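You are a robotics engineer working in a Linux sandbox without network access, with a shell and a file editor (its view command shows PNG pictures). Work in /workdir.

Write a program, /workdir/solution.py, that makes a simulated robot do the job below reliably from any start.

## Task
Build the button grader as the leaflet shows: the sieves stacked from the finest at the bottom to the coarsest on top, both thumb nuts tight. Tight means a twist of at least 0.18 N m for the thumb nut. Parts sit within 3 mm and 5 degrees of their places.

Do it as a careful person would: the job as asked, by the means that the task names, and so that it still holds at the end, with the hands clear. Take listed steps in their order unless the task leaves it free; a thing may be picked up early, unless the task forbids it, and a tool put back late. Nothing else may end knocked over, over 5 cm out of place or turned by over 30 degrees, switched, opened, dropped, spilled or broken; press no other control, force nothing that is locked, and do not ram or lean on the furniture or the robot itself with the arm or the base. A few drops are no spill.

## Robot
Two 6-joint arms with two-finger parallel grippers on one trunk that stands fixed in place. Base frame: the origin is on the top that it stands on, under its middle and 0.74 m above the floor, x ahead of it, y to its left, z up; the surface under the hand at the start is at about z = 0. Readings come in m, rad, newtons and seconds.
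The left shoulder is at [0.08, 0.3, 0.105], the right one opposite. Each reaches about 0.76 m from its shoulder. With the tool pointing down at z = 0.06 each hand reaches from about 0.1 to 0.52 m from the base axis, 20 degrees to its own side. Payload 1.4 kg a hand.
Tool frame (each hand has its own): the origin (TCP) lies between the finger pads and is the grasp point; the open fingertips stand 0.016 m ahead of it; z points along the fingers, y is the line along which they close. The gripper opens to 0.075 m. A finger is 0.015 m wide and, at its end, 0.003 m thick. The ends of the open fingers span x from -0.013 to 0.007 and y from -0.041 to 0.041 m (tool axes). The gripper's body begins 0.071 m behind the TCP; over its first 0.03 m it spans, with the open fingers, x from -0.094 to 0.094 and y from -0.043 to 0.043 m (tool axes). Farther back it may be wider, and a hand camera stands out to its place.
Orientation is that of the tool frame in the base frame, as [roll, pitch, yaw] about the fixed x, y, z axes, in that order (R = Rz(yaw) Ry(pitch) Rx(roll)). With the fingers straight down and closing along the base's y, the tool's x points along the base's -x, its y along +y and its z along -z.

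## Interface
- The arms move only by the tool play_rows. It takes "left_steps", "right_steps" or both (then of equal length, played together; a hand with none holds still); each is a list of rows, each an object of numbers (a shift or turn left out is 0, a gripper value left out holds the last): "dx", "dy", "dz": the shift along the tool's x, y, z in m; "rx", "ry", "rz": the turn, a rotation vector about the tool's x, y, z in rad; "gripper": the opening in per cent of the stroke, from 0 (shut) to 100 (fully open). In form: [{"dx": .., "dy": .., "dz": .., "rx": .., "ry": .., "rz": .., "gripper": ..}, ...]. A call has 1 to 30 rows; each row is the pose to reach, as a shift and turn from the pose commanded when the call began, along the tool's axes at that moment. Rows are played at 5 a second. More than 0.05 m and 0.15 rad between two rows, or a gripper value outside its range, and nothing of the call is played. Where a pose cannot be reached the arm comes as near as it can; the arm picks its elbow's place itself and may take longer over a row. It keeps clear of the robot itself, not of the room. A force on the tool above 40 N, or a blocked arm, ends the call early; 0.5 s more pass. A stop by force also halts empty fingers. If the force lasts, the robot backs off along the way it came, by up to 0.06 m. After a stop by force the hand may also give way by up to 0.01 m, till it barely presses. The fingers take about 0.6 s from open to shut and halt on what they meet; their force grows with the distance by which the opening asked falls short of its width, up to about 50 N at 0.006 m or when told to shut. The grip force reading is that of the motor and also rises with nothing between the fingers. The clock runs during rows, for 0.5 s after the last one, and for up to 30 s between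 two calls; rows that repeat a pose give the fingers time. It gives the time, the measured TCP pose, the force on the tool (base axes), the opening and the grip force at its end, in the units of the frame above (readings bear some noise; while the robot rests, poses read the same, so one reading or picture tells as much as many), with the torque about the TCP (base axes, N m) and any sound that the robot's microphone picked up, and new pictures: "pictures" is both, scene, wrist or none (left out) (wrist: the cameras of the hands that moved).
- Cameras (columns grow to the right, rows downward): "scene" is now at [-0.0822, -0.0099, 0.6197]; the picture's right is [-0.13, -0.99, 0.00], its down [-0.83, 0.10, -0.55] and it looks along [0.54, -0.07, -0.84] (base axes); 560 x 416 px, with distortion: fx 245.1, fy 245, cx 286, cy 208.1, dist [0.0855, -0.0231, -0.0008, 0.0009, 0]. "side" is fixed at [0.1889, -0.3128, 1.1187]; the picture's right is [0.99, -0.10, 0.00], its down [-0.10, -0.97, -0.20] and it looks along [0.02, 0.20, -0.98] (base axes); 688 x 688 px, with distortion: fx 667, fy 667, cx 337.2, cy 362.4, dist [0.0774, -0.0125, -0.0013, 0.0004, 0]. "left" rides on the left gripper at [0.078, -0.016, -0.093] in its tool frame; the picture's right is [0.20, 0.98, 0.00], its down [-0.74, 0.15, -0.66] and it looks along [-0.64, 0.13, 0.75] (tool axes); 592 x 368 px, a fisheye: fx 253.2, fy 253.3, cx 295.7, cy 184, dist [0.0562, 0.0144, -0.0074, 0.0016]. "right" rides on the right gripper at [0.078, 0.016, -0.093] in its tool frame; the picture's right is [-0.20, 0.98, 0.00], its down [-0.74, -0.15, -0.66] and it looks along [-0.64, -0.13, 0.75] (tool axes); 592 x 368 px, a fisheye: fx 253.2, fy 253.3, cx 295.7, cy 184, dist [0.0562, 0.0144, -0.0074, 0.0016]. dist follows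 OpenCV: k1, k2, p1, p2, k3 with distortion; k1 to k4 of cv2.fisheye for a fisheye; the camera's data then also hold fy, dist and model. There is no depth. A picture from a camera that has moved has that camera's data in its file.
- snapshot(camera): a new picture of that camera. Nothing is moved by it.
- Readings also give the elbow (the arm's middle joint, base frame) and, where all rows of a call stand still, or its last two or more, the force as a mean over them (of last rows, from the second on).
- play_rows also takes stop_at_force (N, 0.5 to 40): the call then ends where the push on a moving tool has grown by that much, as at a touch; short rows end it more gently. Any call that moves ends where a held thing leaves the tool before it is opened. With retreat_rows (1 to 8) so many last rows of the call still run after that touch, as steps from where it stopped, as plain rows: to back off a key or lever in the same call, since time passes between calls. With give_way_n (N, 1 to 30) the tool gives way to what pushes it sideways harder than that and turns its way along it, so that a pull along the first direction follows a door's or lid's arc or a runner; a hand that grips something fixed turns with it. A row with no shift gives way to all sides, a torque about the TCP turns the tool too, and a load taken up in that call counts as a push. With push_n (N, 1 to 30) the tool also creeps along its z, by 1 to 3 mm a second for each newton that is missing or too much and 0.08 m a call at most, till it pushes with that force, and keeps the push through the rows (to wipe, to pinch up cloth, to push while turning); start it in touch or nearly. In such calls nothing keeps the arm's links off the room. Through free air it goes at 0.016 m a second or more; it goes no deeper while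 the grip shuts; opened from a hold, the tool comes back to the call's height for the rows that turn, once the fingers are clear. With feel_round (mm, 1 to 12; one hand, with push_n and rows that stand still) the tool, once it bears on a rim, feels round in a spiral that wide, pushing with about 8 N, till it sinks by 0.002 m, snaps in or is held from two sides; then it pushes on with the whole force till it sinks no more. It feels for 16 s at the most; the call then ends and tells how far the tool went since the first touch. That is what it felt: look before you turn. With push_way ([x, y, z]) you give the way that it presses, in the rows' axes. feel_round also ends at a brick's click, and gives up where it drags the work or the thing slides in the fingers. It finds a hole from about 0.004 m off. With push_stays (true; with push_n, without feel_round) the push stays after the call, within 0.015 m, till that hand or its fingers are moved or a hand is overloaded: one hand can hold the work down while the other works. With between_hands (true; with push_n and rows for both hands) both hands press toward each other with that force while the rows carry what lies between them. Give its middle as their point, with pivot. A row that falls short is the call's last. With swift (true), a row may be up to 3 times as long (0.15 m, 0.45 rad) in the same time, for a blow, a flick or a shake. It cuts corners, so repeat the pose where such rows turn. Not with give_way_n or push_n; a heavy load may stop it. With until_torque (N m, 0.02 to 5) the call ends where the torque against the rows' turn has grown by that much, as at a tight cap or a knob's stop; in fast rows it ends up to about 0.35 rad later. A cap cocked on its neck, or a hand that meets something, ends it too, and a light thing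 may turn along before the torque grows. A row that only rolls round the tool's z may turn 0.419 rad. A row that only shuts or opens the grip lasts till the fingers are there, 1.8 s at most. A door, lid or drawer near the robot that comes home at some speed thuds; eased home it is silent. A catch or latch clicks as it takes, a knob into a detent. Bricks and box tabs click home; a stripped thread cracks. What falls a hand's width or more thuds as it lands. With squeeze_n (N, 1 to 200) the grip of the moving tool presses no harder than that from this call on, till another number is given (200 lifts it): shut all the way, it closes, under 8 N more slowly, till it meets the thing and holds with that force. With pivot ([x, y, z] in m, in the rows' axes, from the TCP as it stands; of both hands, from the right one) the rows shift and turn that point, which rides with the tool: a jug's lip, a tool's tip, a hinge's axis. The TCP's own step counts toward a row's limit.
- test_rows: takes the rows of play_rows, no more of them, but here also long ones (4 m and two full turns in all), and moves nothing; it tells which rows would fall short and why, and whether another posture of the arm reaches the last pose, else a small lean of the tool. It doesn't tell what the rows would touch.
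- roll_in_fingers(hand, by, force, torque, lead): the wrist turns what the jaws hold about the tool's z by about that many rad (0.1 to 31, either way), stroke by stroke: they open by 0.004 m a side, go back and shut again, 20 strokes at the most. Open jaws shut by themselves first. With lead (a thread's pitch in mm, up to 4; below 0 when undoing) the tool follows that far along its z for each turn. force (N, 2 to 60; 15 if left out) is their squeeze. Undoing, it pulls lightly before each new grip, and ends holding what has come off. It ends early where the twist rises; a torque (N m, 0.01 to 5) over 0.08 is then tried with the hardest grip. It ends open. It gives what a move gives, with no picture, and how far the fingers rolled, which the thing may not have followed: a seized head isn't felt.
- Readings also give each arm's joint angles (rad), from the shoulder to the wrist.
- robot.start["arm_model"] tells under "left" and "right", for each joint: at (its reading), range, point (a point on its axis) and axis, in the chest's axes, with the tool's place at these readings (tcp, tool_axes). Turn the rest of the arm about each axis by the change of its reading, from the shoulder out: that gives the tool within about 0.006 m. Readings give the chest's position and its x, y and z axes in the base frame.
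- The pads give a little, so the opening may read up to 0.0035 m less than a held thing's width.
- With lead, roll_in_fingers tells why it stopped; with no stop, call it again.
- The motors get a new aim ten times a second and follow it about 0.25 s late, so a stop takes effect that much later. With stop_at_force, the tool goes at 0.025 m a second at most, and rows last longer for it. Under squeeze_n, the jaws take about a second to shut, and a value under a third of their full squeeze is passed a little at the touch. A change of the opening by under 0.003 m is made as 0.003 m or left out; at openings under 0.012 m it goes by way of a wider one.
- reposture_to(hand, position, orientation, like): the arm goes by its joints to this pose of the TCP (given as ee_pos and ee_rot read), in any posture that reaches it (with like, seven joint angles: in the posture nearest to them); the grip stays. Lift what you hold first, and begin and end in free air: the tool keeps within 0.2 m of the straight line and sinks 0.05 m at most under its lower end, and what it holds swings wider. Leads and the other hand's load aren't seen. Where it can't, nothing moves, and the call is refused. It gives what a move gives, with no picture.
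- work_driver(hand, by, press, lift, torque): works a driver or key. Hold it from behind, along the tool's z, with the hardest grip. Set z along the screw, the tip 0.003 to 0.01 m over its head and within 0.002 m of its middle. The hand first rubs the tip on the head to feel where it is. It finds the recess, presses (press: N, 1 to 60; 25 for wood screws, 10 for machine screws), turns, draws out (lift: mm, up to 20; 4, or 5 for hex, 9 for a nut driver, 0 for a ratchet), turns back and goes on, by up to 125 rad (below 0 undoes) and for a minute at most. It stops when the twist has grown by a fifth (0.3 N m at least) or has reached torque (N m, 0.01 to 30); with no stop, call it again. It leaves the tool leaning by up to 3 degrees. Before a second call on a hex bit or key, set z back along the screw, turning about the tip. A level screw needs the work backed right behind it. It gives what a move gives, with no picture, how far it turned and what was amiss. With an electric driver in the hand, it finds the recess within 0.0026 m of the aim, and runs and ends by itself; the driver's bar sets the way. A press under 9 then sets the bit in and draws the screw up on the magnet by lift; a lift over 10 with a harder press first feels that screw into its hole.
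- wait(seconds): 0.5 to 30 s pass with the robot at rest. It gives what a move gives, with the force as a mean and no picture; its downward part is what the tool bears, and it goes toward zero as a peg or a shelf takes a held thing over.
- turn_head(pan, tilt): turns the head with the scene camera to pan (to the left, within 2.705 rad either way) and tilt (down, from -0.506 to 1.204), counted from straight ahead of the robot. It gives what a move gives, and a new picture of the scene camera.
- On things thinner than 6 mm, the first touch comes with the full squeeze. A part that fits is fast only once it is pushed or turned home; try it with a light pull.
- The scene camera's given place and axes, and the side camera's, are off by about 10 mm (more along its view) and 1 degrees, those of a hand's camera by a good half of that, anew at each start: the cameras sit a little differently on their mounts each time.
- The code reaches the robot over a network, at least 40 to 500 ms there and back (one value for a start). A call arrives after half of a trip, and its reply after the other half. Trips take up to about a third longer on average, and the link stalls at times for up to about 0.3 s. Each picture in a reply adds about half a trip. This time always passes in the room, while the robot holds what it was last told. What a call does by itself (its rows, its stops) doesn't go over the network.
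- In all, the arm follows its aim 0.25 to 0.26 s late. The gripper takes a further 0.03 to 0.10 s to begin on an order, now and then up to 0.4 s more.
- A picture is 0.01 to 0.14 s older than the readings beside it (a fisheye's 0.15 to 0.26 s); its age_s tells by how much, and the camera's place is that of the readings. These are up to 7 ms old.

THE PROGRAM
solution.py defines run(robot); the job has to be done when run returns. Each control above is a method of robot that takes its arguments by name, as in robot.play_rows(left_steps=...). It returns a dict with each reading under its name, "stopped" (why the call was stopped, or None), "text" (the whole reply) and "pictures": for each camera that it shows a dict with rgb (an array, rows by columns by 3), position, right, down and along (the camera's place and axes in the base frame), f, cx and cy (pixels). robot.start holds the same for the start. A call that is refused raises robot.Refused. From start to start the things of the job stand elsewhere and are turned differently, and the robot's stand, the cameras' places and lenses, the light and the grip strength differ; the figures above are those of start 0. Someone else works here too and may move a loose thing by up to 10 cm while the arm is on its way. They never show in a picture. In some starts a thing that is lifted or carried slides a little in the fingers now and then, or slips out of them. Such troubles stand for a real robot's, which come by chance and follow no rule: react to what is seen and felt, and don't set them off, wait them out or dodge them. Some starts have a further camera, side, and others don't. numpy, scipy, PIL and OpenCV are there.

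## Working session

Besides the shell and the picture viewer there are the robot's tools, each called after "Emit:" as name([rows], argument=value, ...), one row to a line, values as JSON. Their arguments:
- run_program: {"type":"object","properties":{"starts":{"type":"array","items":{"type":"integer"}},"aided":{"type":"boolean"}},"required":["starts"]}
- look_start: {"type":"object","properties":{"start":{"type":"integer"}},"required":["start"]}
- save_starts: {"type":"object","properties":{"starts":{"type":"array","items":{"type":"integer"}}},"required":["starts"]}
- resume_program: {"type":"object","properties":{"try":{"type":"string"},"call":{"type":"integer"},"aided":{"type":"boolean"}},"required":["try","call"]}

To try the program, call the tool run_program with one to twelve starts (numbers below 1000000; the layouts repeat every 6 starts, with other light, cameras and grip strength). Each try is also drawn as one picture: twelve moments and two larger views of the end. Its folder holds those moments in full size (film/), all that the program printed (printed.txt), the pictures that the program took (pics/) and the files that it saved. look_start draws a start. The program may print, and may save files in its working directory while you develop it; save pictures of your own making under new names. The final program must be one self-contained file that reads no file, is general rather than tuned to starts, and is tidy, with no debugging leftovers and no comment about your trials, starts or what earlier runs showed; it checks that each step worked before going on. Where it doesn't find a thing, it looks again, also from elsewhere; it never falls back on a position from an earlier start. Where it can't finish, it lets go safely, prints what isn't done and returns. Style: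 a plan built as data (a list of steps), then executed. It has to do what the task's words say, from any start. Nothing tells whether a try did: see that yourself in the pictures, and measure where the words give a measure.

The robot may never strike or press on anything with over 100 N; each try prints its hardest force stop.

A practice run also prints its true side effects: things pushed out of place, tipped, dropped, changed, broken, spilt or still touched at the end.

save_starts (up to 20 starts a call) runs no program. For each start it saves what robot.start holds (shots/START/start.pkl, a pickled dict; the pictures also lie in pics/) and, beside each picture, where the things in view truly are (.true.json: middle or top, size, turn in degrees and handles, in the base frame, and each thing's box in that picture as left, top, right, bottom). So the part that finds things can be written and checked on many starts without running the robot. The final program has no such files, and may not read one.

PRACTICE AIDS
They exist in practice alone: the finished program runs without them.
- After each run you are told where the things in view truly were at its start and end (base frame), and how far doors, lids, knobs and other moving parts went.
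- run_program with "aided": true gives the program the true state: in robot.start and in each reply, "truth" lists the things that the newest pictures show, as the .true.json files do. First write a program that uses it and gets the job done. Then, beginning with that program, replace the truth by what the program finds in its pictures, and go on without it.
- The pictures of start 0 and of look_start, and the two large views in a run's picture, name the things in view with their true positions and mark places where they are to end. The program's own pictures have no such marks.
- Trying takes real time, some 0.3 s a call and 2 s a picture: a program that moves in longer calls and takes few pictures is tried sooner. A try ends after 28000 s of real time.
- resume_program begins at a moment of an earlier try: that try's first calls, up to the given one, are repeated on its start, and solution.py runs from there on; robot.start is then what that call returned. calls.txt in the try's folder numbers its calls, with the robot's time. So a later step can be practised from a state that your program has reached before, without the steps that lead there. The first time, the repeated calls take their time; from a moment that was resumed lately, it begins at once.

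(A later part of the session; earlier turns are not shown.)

```bash
cd /workdir; ls; wc -l src/*.py
```

```text
dev
mont.py
pics
runs
shots
solution.py
src
start0
view
xb.sh
  134 src/a_geom.py
  242 src/b_arm.py
  142 src/c_shapes.py
  110 src/d_view.py
  381 src/e_scene.py
  139 src/f_space.py
  259 src/g_work.py
 1407 total
```

```bash
cd /workdir; cat src/a_geom.py src/b_arm.py
```

```text
import itertools

import cv2
import numpy as np
from scipy.sparse.csgraph import dijkstra
from scipy.spatial.distance import cdist
from scipy.spatial.transform import Rotation

MM = 1e-3
DEG = np.pi / 180
HANDS = ("left", "right")
UP = np.array([0.0, 0.0, 1.0])


class Trouble(Exception):
    """A step did not work."""


# ---------------------------------------------------------------- geometry

def pose(position=(0, 0, 0), rotation=None):
    T = np.eye(4)
    T[:3, 3] = position
    if rotation is not None:
        T[:3, :3] = rotation
    return T


def turn(vector):
    return cv2.Rodrigues(np.array(vector, float))[0]


def turn_of(R):
    return Rotation.from_matrix(R).as_rotvec()


def twist(x):
    return pose(x[:3], turn(x[3:6]))


def twist_of(T):
    return np.r_[T[:3, 3], turn_of(T[:3, :3])]


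def inverse(T):
    return pose(-T[:3, :3].T @ T[:3, 3], T[:3, :3].T)


def adjoint(T):
    R = T[:3, :3]
    return np.block([[R, np.cross(T[:3, 3], R.T).T], [np.zeros((3, 3)), R]])


def apply(T, points):
    return np.asarray(points) @ T[:3, :3].T + T[:3, 3]


def shifted(T, by):
    return pose(by) @ T


def raised(T, by):
    return shifted(T, by * UP)


def flat(x, y, z=0.0, yaw=0.0):
    return pose((x, y, z), turn((0, 0, yaw)))


def yaw_of(T):
    return np.arctan2(T[1, 0] - T[0, 1], T[0, 0] + T[1, 1])


def lean_of(T):
    return np.arccos(np.clip(T[2, 2], -1, 1))


def wrap(angle, period=2 * np.pi):
    return (angle + period / 2) % period - period / 2


def norm(v):
    return np.sqrt((np.asarray(v) ** 2).sum(-1))


def unit(v):
    return v / (norm(v)[..., None] + 1e-12)


def nearest_rotation(M):
    u, _, vt = np.linalg.svd(M)
    return u @ vt


def tool_pose(position, yaw, tilt):
    """Fingers down and leaning by tilt toward the heading yaw; they close along a level line."""
    return pose(position, turn((0, 0, yaw)) @ turn((0, -tilt, 0)) @ np.diag([-1.0, 1.0, -1.0]))


def circle(radius, z, count, phase=0.0):
    a = phase + np.arange(count) * 2 * np.pi / count
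    return np.stack([radius * np.cos(a), radius * np.sin(a), np.full(count, z)], 1)


def between(a, b, count):
    return np.linspace(np.asarray(a, float), np.asarray(b, float), count)



def spread(shift, lift, lean, yaw):
    """Deviations or tolerances of a pose, from mm and degrees."""
    return np.array([shift * MM, shift * MM, lift * MM, lean * DEG, lean * DEG, yaw * DEG])


def miss_of(T, target, point=(0, 0, 0)):
    """The shift of a point of a pose, and the turn, that lead to a target."""
    return np.r_[apply(target, point) - apply(T, point), turn_of(target[:3, :3] @ T[:3, :3].T)]


def close(miss, within):
    share = np.abs(miss) / within
    return max(norm(share[:2]), share[2], norm(share[3:5]), share[5]) < 1


def straight(start, target):
    x = twist_of(inverse(start) @ target)
    return [start @ twist(x * t) for t in np.linspace(0, 1, int(2 + norm(x[:3]) / 0.015 + norm(x[3:]) / 0.1))[1:]]


def about(point, yaw):
    """A turn about the upright line through a point."""
    return flat(*point[:2], 0.0, yaw) @ flat(-point[0], -point[1])


# ---------------------------------------------------------------- the arms

JOINTS = [0, 1, 3, 4, 5, 6]
FRICTION_LAG = np.array([0.4, 0.85, 0.95, 1.3, 1.05, 0.7]) * DEG
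BACKLASH = np.array([0.17, 0.0, 0.0, 0.13, 0.28, 0.2]) * DEG
FULL_OPENING = 0.075


class Chain:
    """Kinematics of one arm, for many postures at once."""

    def __init__(self, model, chest):
        self.home = np.array(model["at"])[JOINTS]
        self.low, self.high = np.array(model["range"])[JOINTS].T
        self.points = apply(chest, np.array(model["point"])[JOINTS])
        self.axes = unit(np.array(model["axis"])[JOINTS] @ chest[:3, :3].T)
        self.tool = chest @ pose(model["tcp"], nearest_rotation(np.array(model["tool_axes"]).T))
        self.cross = np.array([np.cross(np.eye(3), a) for a in self.axes])
        self.foot = self.points[0, :2]

    def links(self, q):
        q = np.atleast_2d(q) - self.home
        frames, T = [], np.eye(4)
        for j, K in enumerate(self.cross):
            R = np.eye(3) + np.sin(q[:, j, None, None]) * K + (1 - np.cos(q[:, j, None, None])) * (K @ K)
            step = np.zeros((len(q), 4, 4))
            step[:, :3, :3], step[:, :3, 3], step[:, 3, 3] = R, self.points[j] - R @ self.points[j], 1
            T = T @ step
            frames.append(T)
        return np.stack(frames, 1)

    def forward(self, q):
        T = self.links(q)[:, 5] @ self.tool
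        return T[0] if np.ndim(q) == 1 else T

    def jacobian(self, q):
        """Tool poses, and the TCP's shift and turn (base axes) per joint."""
        L = self.links(q)
        T = L[:, 5] @ self.tool
        axes = np.einsum("njab,jb->nja", L[:, :, :3, :3], self.axes)
        points = np.einsum("njab,jb->nja", L[:, :, :3, :3], self.points) + L[:, :, :3, 3]
        return T, np.concatenate([np.cross(axes, T[:, None, :3, 3] - points), axes], 2).transpose(0, 2, 1)

    def seed(self, T):
        away = T[:, :2, 3] - self.foot
        heading = np.arctan2(away[:, 1], away[:, 0])
        q = np.tile([0.0, 0.2, 1.5, 1.1, np.pi / 2, 0.0], (len(T), 1))
        q[:, 0] = heading * np.sign(self.axes[0, 2])
        roll = wrap(np.arctan2(-T[:, 0, 1], T[:, 1, 1]) - heading)
        q[:, 5] = np.clip(roll * np.sign(self.axes[5, 2]), -2.0, 2.0)
        return q

    def solve(self, targets, seed=None):
        """Joint angles for tool poses, and how far inside the joints' ranges each lies (below 0: out of reach)."""
        T = np.reshape(targets, (-1, 4, 4))
        q = self.seed(T) if seed is None else np.tile(seed, (len(T), 1))
        weight = np.r_[1, 1, 1, 0.25, 0.25, 0.25]
        for _ in range(25):
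            F, J = self.jacobian(q)
            error = np.hstack([T[:, :3, 3] - F[:, :3, 3], turn_of(T[:, :3, :3] @ F[:, :3, :3].transpose(0, 2, 1))])
            error, J = error * weight, J * weight[:, None]
            if np.abs(error).max() < 1e-6:
                break
            Jt = J.transpose(0, 2, 1)
            step = np.linalg.solve(Jt @ J + 1e-5 * np.eye(6), Jt @ error[..., None])[..., 0]
            q = np.clip(q + step / np.maximum(1, np.abs(step).max(1, keepdims=True) / 0.4), self.low - 0.3, self.high + 0.3)
        room = np.where(norm(error) < 2e-4, np.minimum(q - self.low, self.high - q).min(1), -1.0)
        return (q[0], room[0]) if np.ndim(targets) == 2 else (q, room)


class Arm:
    """One arm: its readings, its calibration, and rows that make up for the joints' friction."""

    def __init__(self, name, start):
        self.name = name
        self.side = 1 if name == "left" else -1
        self.chain = Chain(start["arm_model"][name], pose(start["chest position"], np.array(start["chest axes"]).T))
        self.offset = np.zeros(6)
        self.play = np.zeros(6)
        self.slack = np.zeros(6)
        self.lag = np.zeros(6)
        along, right = unit(np.array([-0.643, 0.133 * self.side, 0.754])), np.array([0.203 * self.side, 0.979, 0.0])
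        self.mount = pose((0.0775, -0.016 * self.side, -0.0935),
                          nearest_rotation(np.column_stack([right, np.cross(along, right), along])))
        self.held = None
        self.motors = None
        self.read(start)

    def read(self, reply):
        name = self.name
        T = pose(reply[name + "_ee_pos"], Rotation.from_euler("xyz", reply[name + "_ee_rot"]).as_matrix())
        self.motors = self.chain.solve(T, np.array(reply[name + "_joint angles"])[JOINTS])[0]
        self.opening = reply[name + "_opening"]
        self.force = np.array(reply[name + "_wrist_force"])
        self.torque = np.array(reply[name + "_torque"])

    @property
    def error(self):
        return self.offset + self.play + self.slack

    @property
    def joints(self):
        return self.motors + self.error

    @property
    def tool(self):
        return self.chain.forward(self.joints)

    def reach(self, targets, near=False):
        """True joint angles for tool poses, and the room that the motors have left there."""
        q, room = self.chain.solve(targets, self.joints if near else None)
        motors = q - self.error
        return q, np.where(room > -1, np.minimum(motors - self.chain.low, self.chain.high - motors).min(-1), -1.0)

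    def aims(self, path):
        """Motor aims that lead each joint along the path by its backlash and its friction lag."""
        aims, lag, slack, last = [], self.lag, self.slack, self.joints
        for q in path:
            way = np.where(np.abs(q - last) > 0.06 * DEG, np.sign(q - last), 0)
            lag = np.where(way == 0, lag, way * np.maximum(FRICTION_LAG, way * lag))
            slack = np.where(way == 0, slack, -way * BACKLASH)
            last = np.where(way == 0, last, q)
            aims.append(np.clip(last - self.offset - self.play - slack + lag, self.chain.low + 0.002, self.chain.high - 0.002))
        return np.array(aims)

    def recentre(self, path):
        """After a move through free air each joint trails by its friction; any more is sag, which is discounted."""
        way = np.zeros(6)
        for q in path:
            way = np.where(np.abs(path[-1] - q) > 1.5 * DEG, np.sign(path[-1] - q), way)
        self.slack = np.where(way == 0, self.slack, -way * BACKLASH)
        self.lag = np.where(way == 0, np.clip(self.lag, -1.3 * FRICTION_LAG, 1.3 * FRICTION_LAG),
                            0.4 * self.lag + 0.6 * way * FRICTION_LAG)

    def rows(self, aims, opening):
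        start = inverse(self.chain.forward(self.motors + self.lag))
        rows = [dict(zip(("dx", "dy", "dz", "rx", "ry", "rz"), map(float, twist_of(start @ T))))
                for T in self.chain.forward(aims)]
        return rows if opening is None else [dict(row, gripper=float(100 * opening / FULL_OPENING)) for row in rows]

    def spans(self, path):
        """The length of each leg of a joint path, in rows at full speed."""
        T = self.chain.forward(np.asarray(path))
        angles = norm(turn_of(T[1:, :3, :3] @ T[:-1, :3, :3].transpose(0, 2, 1)))
        return np.max([norm(np.diff(T[:, :3, 3], axis=0)) / 0.032, angles / 0.095,
                       np.abs(np.diff(path, axis=0)).max(1) / 0.12], axis=0)

    def timed(self, path, speed=1.0):
        """A joint path cut into rows, eased in and out."""
        path = np.vstack([self.joints, path])
        fine = np.vstack([between(a, b, 9)[:-1] for a, b in zip(path, path[1:])] + [path[-1]])
        length = np.r_[0, np.cumsum(self.spans(fine) + 1e-9)] / speed
        count = int(np.ceil(length[-1] + min(2.0, 2 * length[-1])))
        pace = np.minimum(1.0, (1 + np.minimum(np.arange(count), np.arange(count)[::-1])) / 3)
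        at = np.cumsum(pace) / pace.sum() * length[-1]
        return np.stack([np.interp(at, length, fine[:, j]) for j in range(6)], 1)


class Body:
    """The robot: plays joint paths and keeps the readings."""

    def __init__(self, robot):
        self.robot = robot
        self.arms = {name: Arm(name, robot.start) for name in HANDS}
        self.on_move = None
        self.stopped = None

    def take(self, reply, aims=None):
        self.stopped = reply.get("stopped")
        for name, arm in self.arms.items():
            if name + "_ee_pos" not in reply:
                continue
            before, aim = arm.motors, arm.motors + arm.lag
            arm.read(reply)
            travel, driven = np.abs(arm.motors - before), aims is not None and name in aims
            if driven:
                aim = aims[name][-1]
                travel = np.maximum(travel, np.ptp(aims[name], axis=0) - 3 * FRICTION_LAG)
            arm.lag = np.zeros(6) if driven and self.stopped else aim - arm.motors
            arm.slack = np.clip(arm.slack + before - arm.motors, -BACKLASH, BACKLASH)
            if self.on_move:
                self.on_move(arm, travel)
        return reply

    def play(self, arm, aims, opening=None, **options):
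        """Play motor aims in as many calls as they need."""
        for part in np.array_split(aims, -(-len(aims) // 30)):
            self.take(self.robot.play_rows(**{arm.name + "_steps": arm.rows(part, opening)}, **options), {arm.name: part})
            if self.stopped:
                break

    def follow(self, arm, path, speed=1.0, opening=None, free=True, **options):
        steps = np.vstack([arm.joints, arm.timed(path, speed)])
        self.play(arm, arm.aims(steps[1:]), opening, **options)
        if free and not self.stopped:
            arm.recentre(steps)

    def grip(self, arm, opening, squeeze=200):
        """Work the fingers with all joints unloaded."""
        self.play(arm, between(arm.motors + arm.lag, arm.motors, 5)[[1, 2, 3, 4, 4]], None)
        self.play(arm, np.tile(arm.motors + arm.lag, (3, 1)), opening, squeeze_n=squeeze)

    def trace(self, arm, poses, speed=0.5, **options):
        """Move the tool through poses that lie close together."""
        path, room = arm.reach(np.array(poses), near=True)
        if room.min() < -2 * DEG:
            raise Trouble(f"the {arm.name} hand cannot reach that far")
        self.follow(arm, path, speed, **options)

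    def line(self, arm, target, speed=0.5, **options):
        self.trace(arm, straight(arm.tool, target), speed, **options)

    def nudge(self, arm, target, point, within, vigour):
        """Move the few joints that best cancel a small miss, and leave all joints unloaded."""
        T, J = (a[0] for a in arm.chain.jacobian(arm.joints))
        J[:3] += np.cross(J[3:].T, T[:3, :3] @ point).T
        miss, J = miss_of(T, target, point) / within, J / within[:, None]
        best = (np.inf, None)
        for count in (1, 2, 3, 4, 6):
            for some in map(list, itertools.combinations(range(6), count)):
                step = np.zeros(6)
                step[some] = np.linalg.lstsq(J[:, some], miss, rcond=None)[0]
                scatter = (J[:, some] ** 2).sum(0) @ (0.13 * DEG + 0.1 * np.abs(step[some])) ** 2
                best = min(best, (((J @ step - miss) ** 2).sum() + scatter, step), key=lambda b: b[0])
        way, start = np.sign(best[1]), arm.motors
        step = best[1] + np.abs(way) * (arm.slack + way * BACKLASH)
        push = start + step + way * FRICTION_LAG * vigour
        ramp = between(start + arm.lag, push, 2 + int(np.abs(push - start - arm.lag).max() / (2 * DEG)))[1:]
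        self.play(arm, np.clip(np.vstack([ramp, push, push, start + step]), arm.chain.low, arm.chain.high))
        short = np.abs(step) - (arm.motors - start) * way
        return np.where(way == 0, vigour, np.clip(vigour + 0.6 * short / FRICTION_LAG, 0.5, 2.0))

    def settle(self, arm, target, within, tries=5, point=(0, 0, 0)):
        """Nudge until a point of the tool rests at its target; tells whether it does."""
        vigour = np.ones(6)
        for _ in range(tries):
            if close(miss_of(arm.tool, target, point), within):
                return True
            vigour = self.nudge(arm, target, np.array(point, float), within, vigour)
        return close(miss_of(arm.tool, target, point), within)
```

```bash
cd /workdir; cat src/c_shapes.py src/d_view.py
```

```text
# ---------------------------------------------------------------- the parts

# Hue at a blurred border, full hue, spread of the hue, least and greatest brightness relative to the picture's.
COLOURS = {name: np.array(values, np.float32) for name, values in {
    "yellow": (0.025, -0.12, 0.09, -0.32, 0.04, 0.2, 3.0),
    "green": (-0.13, -0.055, -0.30, -0.22, 0.04, 0.1, 2.0),
    "white": (-0.02, 0.022, 0.0, 0.0, 0.018, 0.65, 5.0),
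    "blue": (-0.08, 0.16, -0.12, 0.40, 0.035, 0.1, 2.0),
    "orange": (0.11, -0.04, 0.30, -0.17, 0.04, 0.2, 3.0),
    "red": (0.13, 0.03, 0.50, 0.02, 0.04, 0.1, 2.0),
    "grey": (-0.035, 0.038, -0.015, 0.015, 0.013, 0.4, 1.5),
    "steel": (-0.03, 0.035, 0.0, 0.0, 0.022, 0.4, 5.0),
    "black": (-0.04, 0.05, 0.0, 0.0, 0.035, 0.01, 0.33),
    "finger": (-0.02, 0.02, 0.0, 0.0, 0.06, 0.01, 0.6),
    "moss": (-0.08, 0.01, -0.11, -0.04, 0.022, 0.2, 0.8),
    "table": (-0.045, 0.055, -0.065, 0.08, 0.02, 0.35, 1.8),
    "wood": (0.04, -0.06, 0.12, -0.14, 0.028, 0.3, 2.0),
    "brass": (0.025, -0.11, 0.10, -0.30, 0.04, 0.15, 3.0)}.items()}
HAIR = 0.2 * MM


class Tube:
    """An upright cylinder, hollow if it has an inner radius; sizes in mm."""

    def __init__(self, tint, radius, bottom, top, inner=0.0, x=0.0):
        self.tint = COLOURS[tint]
        self.radius, self.inner, self.bottom, self.top = radius * MM, inner * MM, bottom * MM, top * MM
        self.centre = np.array([x * MM, 0, 0])
        rows = []
        for r, way in ((self.radius, 1), (self.inner, -1))[:2 if inner else 1]:
            out = circle(1.0, 0.0, int(np.clip(r / MM * 2, 16, 80)))
            for z, up in ((self.bottom, -1), (self.top, 1)):
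                rows.append(np.stack([self.centre + r * out + z * UP, way * out, 0 * out + up * UP,
                                      np.cross(UP, out) * 2 * np.pi * r / len(out)], 1))
        self.creases = np.vstack(rows)
        rings = [(radius + inner) / 2] if inner else [0.3 * radius, 0.7 * radius]
        self.face = self.centre + np.vstack([circle(r * MM, self.top, 16) for r in rings])

    def flanks(self, eye):
        away = eye - self.centre
        count = int(2 + (self.top - self.bottom) / (4 * MM))
        step = (self.top - self.bottom) / count
        angles = np.arctan2(away[1], away[0]) + np.array([-1, 1]) * np.arccos(min(1.0, self.radius / norm(away[:2])))
        out = np.repeat(np.stack([np.cos(angles), np.sin(angles), np.zeros(2)], 1), count, 0)
        heights = np.tile(self.bottom + step * (np.arange(count) + 0.5), 2)
        return np.stack([self.centre + self.radius * out + np.outer(heights, UP), out, out, 0 * out + step * UP], 1)

    def blocks(self, eye, points):
        ray = points - eye + 1e-9
        a, b = (self.bottom + HAIR - eye[2]) / ray[:, 2], (self.top - HAIR - eye[2]) / ray[:, 2]
        enter, leave = np.maximum(np.minimum(a, b), 0), np.minimum(np.maximum(a, b), 1)
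        start, ray = (eye - self.centre)[:2], ray[:, :2]
        nearest = np.clip(-(ray @ start) / (ray * ray).sum(1), enter, np.maximum(enter, leave))
        least, first, last = (norm(start + t[:, None] * ray) for t in (nearest, enter, leave))
        return (enter < leave) & (least < self.radius - HAIR) & (np.maximum(first, last) > self.inner + HAIR * bool(self.inner))

    def distance(self, points):
        r = norm((points - self.centre)[..., :2])
        side = np.maximum(r - self.radius, self.inner - r if self.inner else -1.0)
        up = np.maximum(points[..., 2] - self.top, self.bottom - points[..., 2])
        return np.hypot(np.maximum(side, 0), np.maximum(up, 0)) + np.minimum(np.maximum(side, up), 0)


class Slab:
    """A level box about the part's axis; sizes in mm."""

    def __init__(self, tint, length, width, bottom, top):
        self.tint = COLOURS[tint]
        self.top = top * MM
        self.centre = np.array([0, 0, (bottom + top) / 2]) * MM
        self.half = np.array([length, width, top - bottom]) * MM / 2
        rows = []
        for along, a, b in (np.roll(np.eye(3), k, 0) for k in range(3)):
            count = int(2 + self.half @ along / (2.5 * MM))
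            spots = np.outer((2 * np.arange(count) + 1) / count - 1, along)
            for i, j in itertools.product((-1, 1), repeat=2):
                rows.append(np.stack([self.centre + (spots + i * a + j * b) * self.half, 0 * spots + i * a, 0 * spots + j * b,
                                      0 * spots + along * self.half * 2 / count], 1))
        self.creases = np.vstack(rows)
        self.face = self.centre + self.half * np.array(list(itertools.product(np.linspace(-0.9, 0.9, 12), (-0.6, 0, 0.6), (1,))))

    def flanks(self, eye):
        return np.zeros((0, 4, 3))

    def blocks(self, eye, points):
        ray = points - eye + 1e-9
        a, b = (self.centre - self.half + HAIR - eye) / ray, (self.centre + self.half - HAIR - eye) / ray
        return np.maximum(np.minimum(a, b).max(1), 0) < np.minimum(np.maximum(a, b).min(1), 1)

    def distance(self, points):
        beyond = np.abs(points - self.centre) - self.half
        return norm(np.maximum(beyond, 0)) + np.minimum(beyond.max(-1), 0)


class Shape:
    """A part as solids above its underside; the first solid is the one that it is sought by."""

    def __init__(self, *solids, period=0.0):
        self.solids = solids
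        self.period = period
        self.corners = np.vstack([s.creases[::3, 0] for s in solids])
        self.height = self.corners[:, 2].max()
        self.radius = norm(self.corners[:, :2]).max()

    def blocks(self, eye, points):
        return np.any([s.blocks(eye, points) for s in self.solids], axis=0)

    def distance(self, points):
        return np.min([s.distance(points) for s in self.solids], axis=0)

    def outline(self, eye):
        """Where the part stands out from what lies behind it: points, steps along, ways out, colours."""
        found = []
        for solid in self.solids:
            facing = np.einsum("nkj,nj->nk", solid.creases[:, 1:3], eye - solid.creases[:, 0])
            rows = np.vstack([solid.creases[facing.prod(1) < 0], solid.flanks(eye)])
            points, steps = rows[:, 0], rows[:, 3]
            out = unit(np.cross(steps, points - eye))
            out *= np.sign((out * (rows[:, 1] + rows[:, 2])).sum(1, keepdims=True))
            past = eye + 4 * (points - eye + 0.005 * out * norm(points - eye)[:, None])
            keep = ~self.blocks(eye, points)
            for other in self.solids:
                if other.tint is solid.tint:
                    keep &= ~other.blocks(eye, past)
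            found.append(np.hstack([points, steps, out, np.tile(solid.tint, (len(points), 1))])[keep])
        return np.split(np.vstack(found), [3, 6, 9], axis=1)


POST_X, PLATE_TOP, SHOULDER, STUD_TOP, SPIGOT = 86.0, 8.0, 202.0, 237.0, 6.0
SIEVE_COLOURS = ("yellow", "green", "white", "blue", "orange", "red")

BASE = Shape(Slab("moss", 213, 128, 0, PLATE_TOP), Tube("moss", 54.5, PLATE_TOP, 12, inner=51.5),
             *(Tube("steel", 7.1, PLATE_TOP, SHOULDER, x=x) for x in (-POST_X, POST_X)),
             *(Tube("steel", 3.6, SHOULDER, STUD_TOP - 0.5, x=x) for x in (-POST_X, POST_X)), period=np.pi)
PAN = Shape(Tube("grey", 49.9, 0.8, 25.5, inner=47), Tube("grey", 47, 0, 3), Tube("grey", 10, 0, 3))
LID = Shape(Tube("grey", 49.7, SPIGOT, 9.1), Tube("grey", 45.6, 0, SPIGOT), Tube("black", 12, 9, 27.2))
BAR = Shape(Slab("wood", 207.8, 27.6, 0, 14), period=np.pi)
WASHER = Shape(Tube("black", 11.5, 0.3, 9.3))
NUT = Shape(Tube("brass", 14.4, 16, 17.3), Tube("brass", 15.7, 0, 16))
SIEVES = {tint: Shape(Tube(tint, 49.8, 5.6, 29.5, inner=47), Tube(tint, 45.6, 0, 8.5, inner=42.8)) for tint in SIEVE_COLOURS}


# ---------------------------------------------------------------- pictures

TABLE_HUE = np.array([-0.056, 0.068])
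BLUR_BIAS = 0.25


class Lens:
    def __init__(self, picture):
        self.focal = np.array([picture["f"], picture.get("fy", picture["f"])])
        self.centre = np.array([picture["cx"], picture["cy"]])
        self.k = np.array(picture.get("dist", np.zeros(5)), float)
        self.fisheye = picture.get("model") == "fisheye"

    def project(self, points):
        x, y, z, k = points[..., 0], points[..., 1], points[..., 2], self.k
        if self.fisheye:
            r = np.hypot(x, y) + 1e-12
            angle = np.minimum(np.arctan2(r, z), 1.7)
            s = angle * angle
            scale = angle * (1 + s * (k[0] + s * (k[1] + s * (k[2] + s * k[3])))) / r
            return np.stack([x * scale, y * scale], -1) * self.focal + self.centre
        x, y = x / np.maximum(z, MM), y / np.maximum(z, MM)
        s = np.minimum(x * x + y * y, 3.0)
        scale = 1 + s * (k[0] + s * (k[1] + s * k[4]))
        return np.stack([x * scale + 2 * k[2] * x * y + k[3] * (s + 2 * x * x),
                         y * scale + 2 * k[3] * x * y + k[2] * (s + 2 * y * y)], -1) * self.focal + self.centre

    def slopes(self, points):
        """Pixels, and their change with the points."""
        pixels = self.project(points)
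        return pixels, np.stack([(self.project(points + 1e-6 * e) - pixels) / 1e-6 for e in np.eye(3)], -1)


def sample(image, pixels):
    grid = pixels.reshape(len(pixels), -1, 2).astype(np.float32)
    found = cv2.remap(image, grid[..., 0], grid[..., 1], cv2.INTER_LINEAR, borderMode=cv2.BORDER_REPLICATE)
    return found.reshape(pixels.shape[:-1] + image.shape[2:])


def hue_of(rgb):
    return (rgb[..., ::2] - rgb[..., 1:2]) / (rgb.sum(-1, keepdims=True) + 30)


class View:
    """One picture, with the pixels marked that the robot itself does not cover."""

    def __init__(self, picture, camera):
        self.camera = camera
        self.lens = Lens(picture)
        self.rgb = cv2.GaussianBlur(picture["rgb"].astype(np.float32), (0, 0), 0.7)
        self.clear = np.zeros(self.rgb.shape[:2], np.uint8)
        self.clear[3:-3, 3:-3] = 1
        if self.lens.fisheye:
            self.clear &= cv2.circle(0 * self.clear, tuple(map(int, self.lens.centre)), int(1.14 * self.lens.focal[0]), 1, -1)
        self.level = 1.0

    def expose(self):
        self.level = float(np.median(self.rgb.sum(-1)[self.clear > 0])) if self.clear.any() else 1.0

    def pixels(self, points):
        return self.lens.project(apply(inverse(self.camera.pose), points))

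    def shows(self, pixels):
        return sample(self.clear, np.round(pixels)) > 0

    def cover_hull(self, points, margin):
        """Strike out the outline of points given in the camera's own frame."""
        blend = np.linspace(0, 1, 5)[:, None, None, None]
        pixels = self.lens.project((points[:, None] * blend + points[None] * (1 - blend)).reshape(-1, 3))
        hull = cv2.convexHull(np.round(pixels).astype(np.int32))
        cv2.fillConvexPoly(self.clear, hull, 0)
        cv2.polylines(self.clear, [hull], True, 0, 2 * margin)

    def cover_balls(self, centres, radii):
        local = apply(inverse(self.camera.pose), centres)
        for point, radius in zip(local, radii):
            if point[2] > 0.3 * norm(point):
                across = unit(np.cross(point, [0.1, 1.0, 0.0]))
                rim = circle(1.1 * radius, 0.0, 8)[:, :2] @ np.array([across, np.cross(unit(point), across)])
                hull = cv2.convexHull(np.clip(np.round(self.lens.project(point + rim)), -4000, 4000).astype(np.int32))
                cv2.fillConvexPoly(self.clear, hull, 0)

    def likeness(self, rgb, tint):
        """From 0 to 1: how much pixels look like a colour."""
        off, span = hue_of(rgb) - self.camera.cast - tint[..., :2], tint[..., 2:4] - tint[..., :2]
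        off = off - span * np.clip((off * span).sum(-1) / (span * span).sum(-1), 0, 1)[..., None]
        level = (rgb.sum(-1) + 1) / self.level
        beyond = np.log(level / np.clip(level, tint[..., 5], tint[..., 6]))
        return np.exp(-0.5 * ((off * off).sum(-1) / tint[..., 4] ** 2 + (beyond / 0.2) ** 2))

    def contrast(self, pixels, normals, tints, gap):
        """From 0 to 1: how much pixels look like the border of a colour."""
        inside, outside = sample(self.rgb, pixels - gap * normals), sample(self.rgb, pixels + gap * normals)
        step = norm(inside - outside) / (inside.sum(-1) + outside.sum(-1) + 60)
        return self.likeness(inside, tints) * (1 - 0.5 * self.likeness(outside, tints)) * step / (step + 0.015)

    def borders(self, pixels, normals, tints, reach):
        """How far out along each normal the colour's border lies, and whether there is one."""
        offsets = np.arange(-reach - 2.0, reach + 2.1, 0.5)
        line = pixels[:, None] + offsets[:, None] * normals[:, None]
        sideways = normals[:, None, ::-1] * (1, -1)
        rgb = sum(sample(self.rgb, line + k * sideways) for k in (-1, 0, 1)) / 3
        slope = norm(rgb[:, 4:] - rgb[:, :-4]) / self.level
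        before, here, after, offsets = slope[:, :-2], slope[:, 1:-1], slope[:, 2:], offsets[3:-3]
        merit = (here >= np.maximum(before, after)) * self.likeness(rgb[:, :-6], tints[:, None]) * np.sqrt(here)
        best = np.arange(len(merit)), (merit * (1 - 0.4 * (offsets / (reach + 0.5)) ** 2)).argmax(1)
        finer = 0.25 * (before - after)[best] / np.minimum((before - 2 * here + after)[best], -1e-6)
        return offsets[best[1]] + np.clip(finer, -0.5, 0.5) + BLUR_BIAS * (tints[:, 6] != COLOURS["finger"][6]), (merit[best] > 0.025) & (here[best] > 0.016)
```

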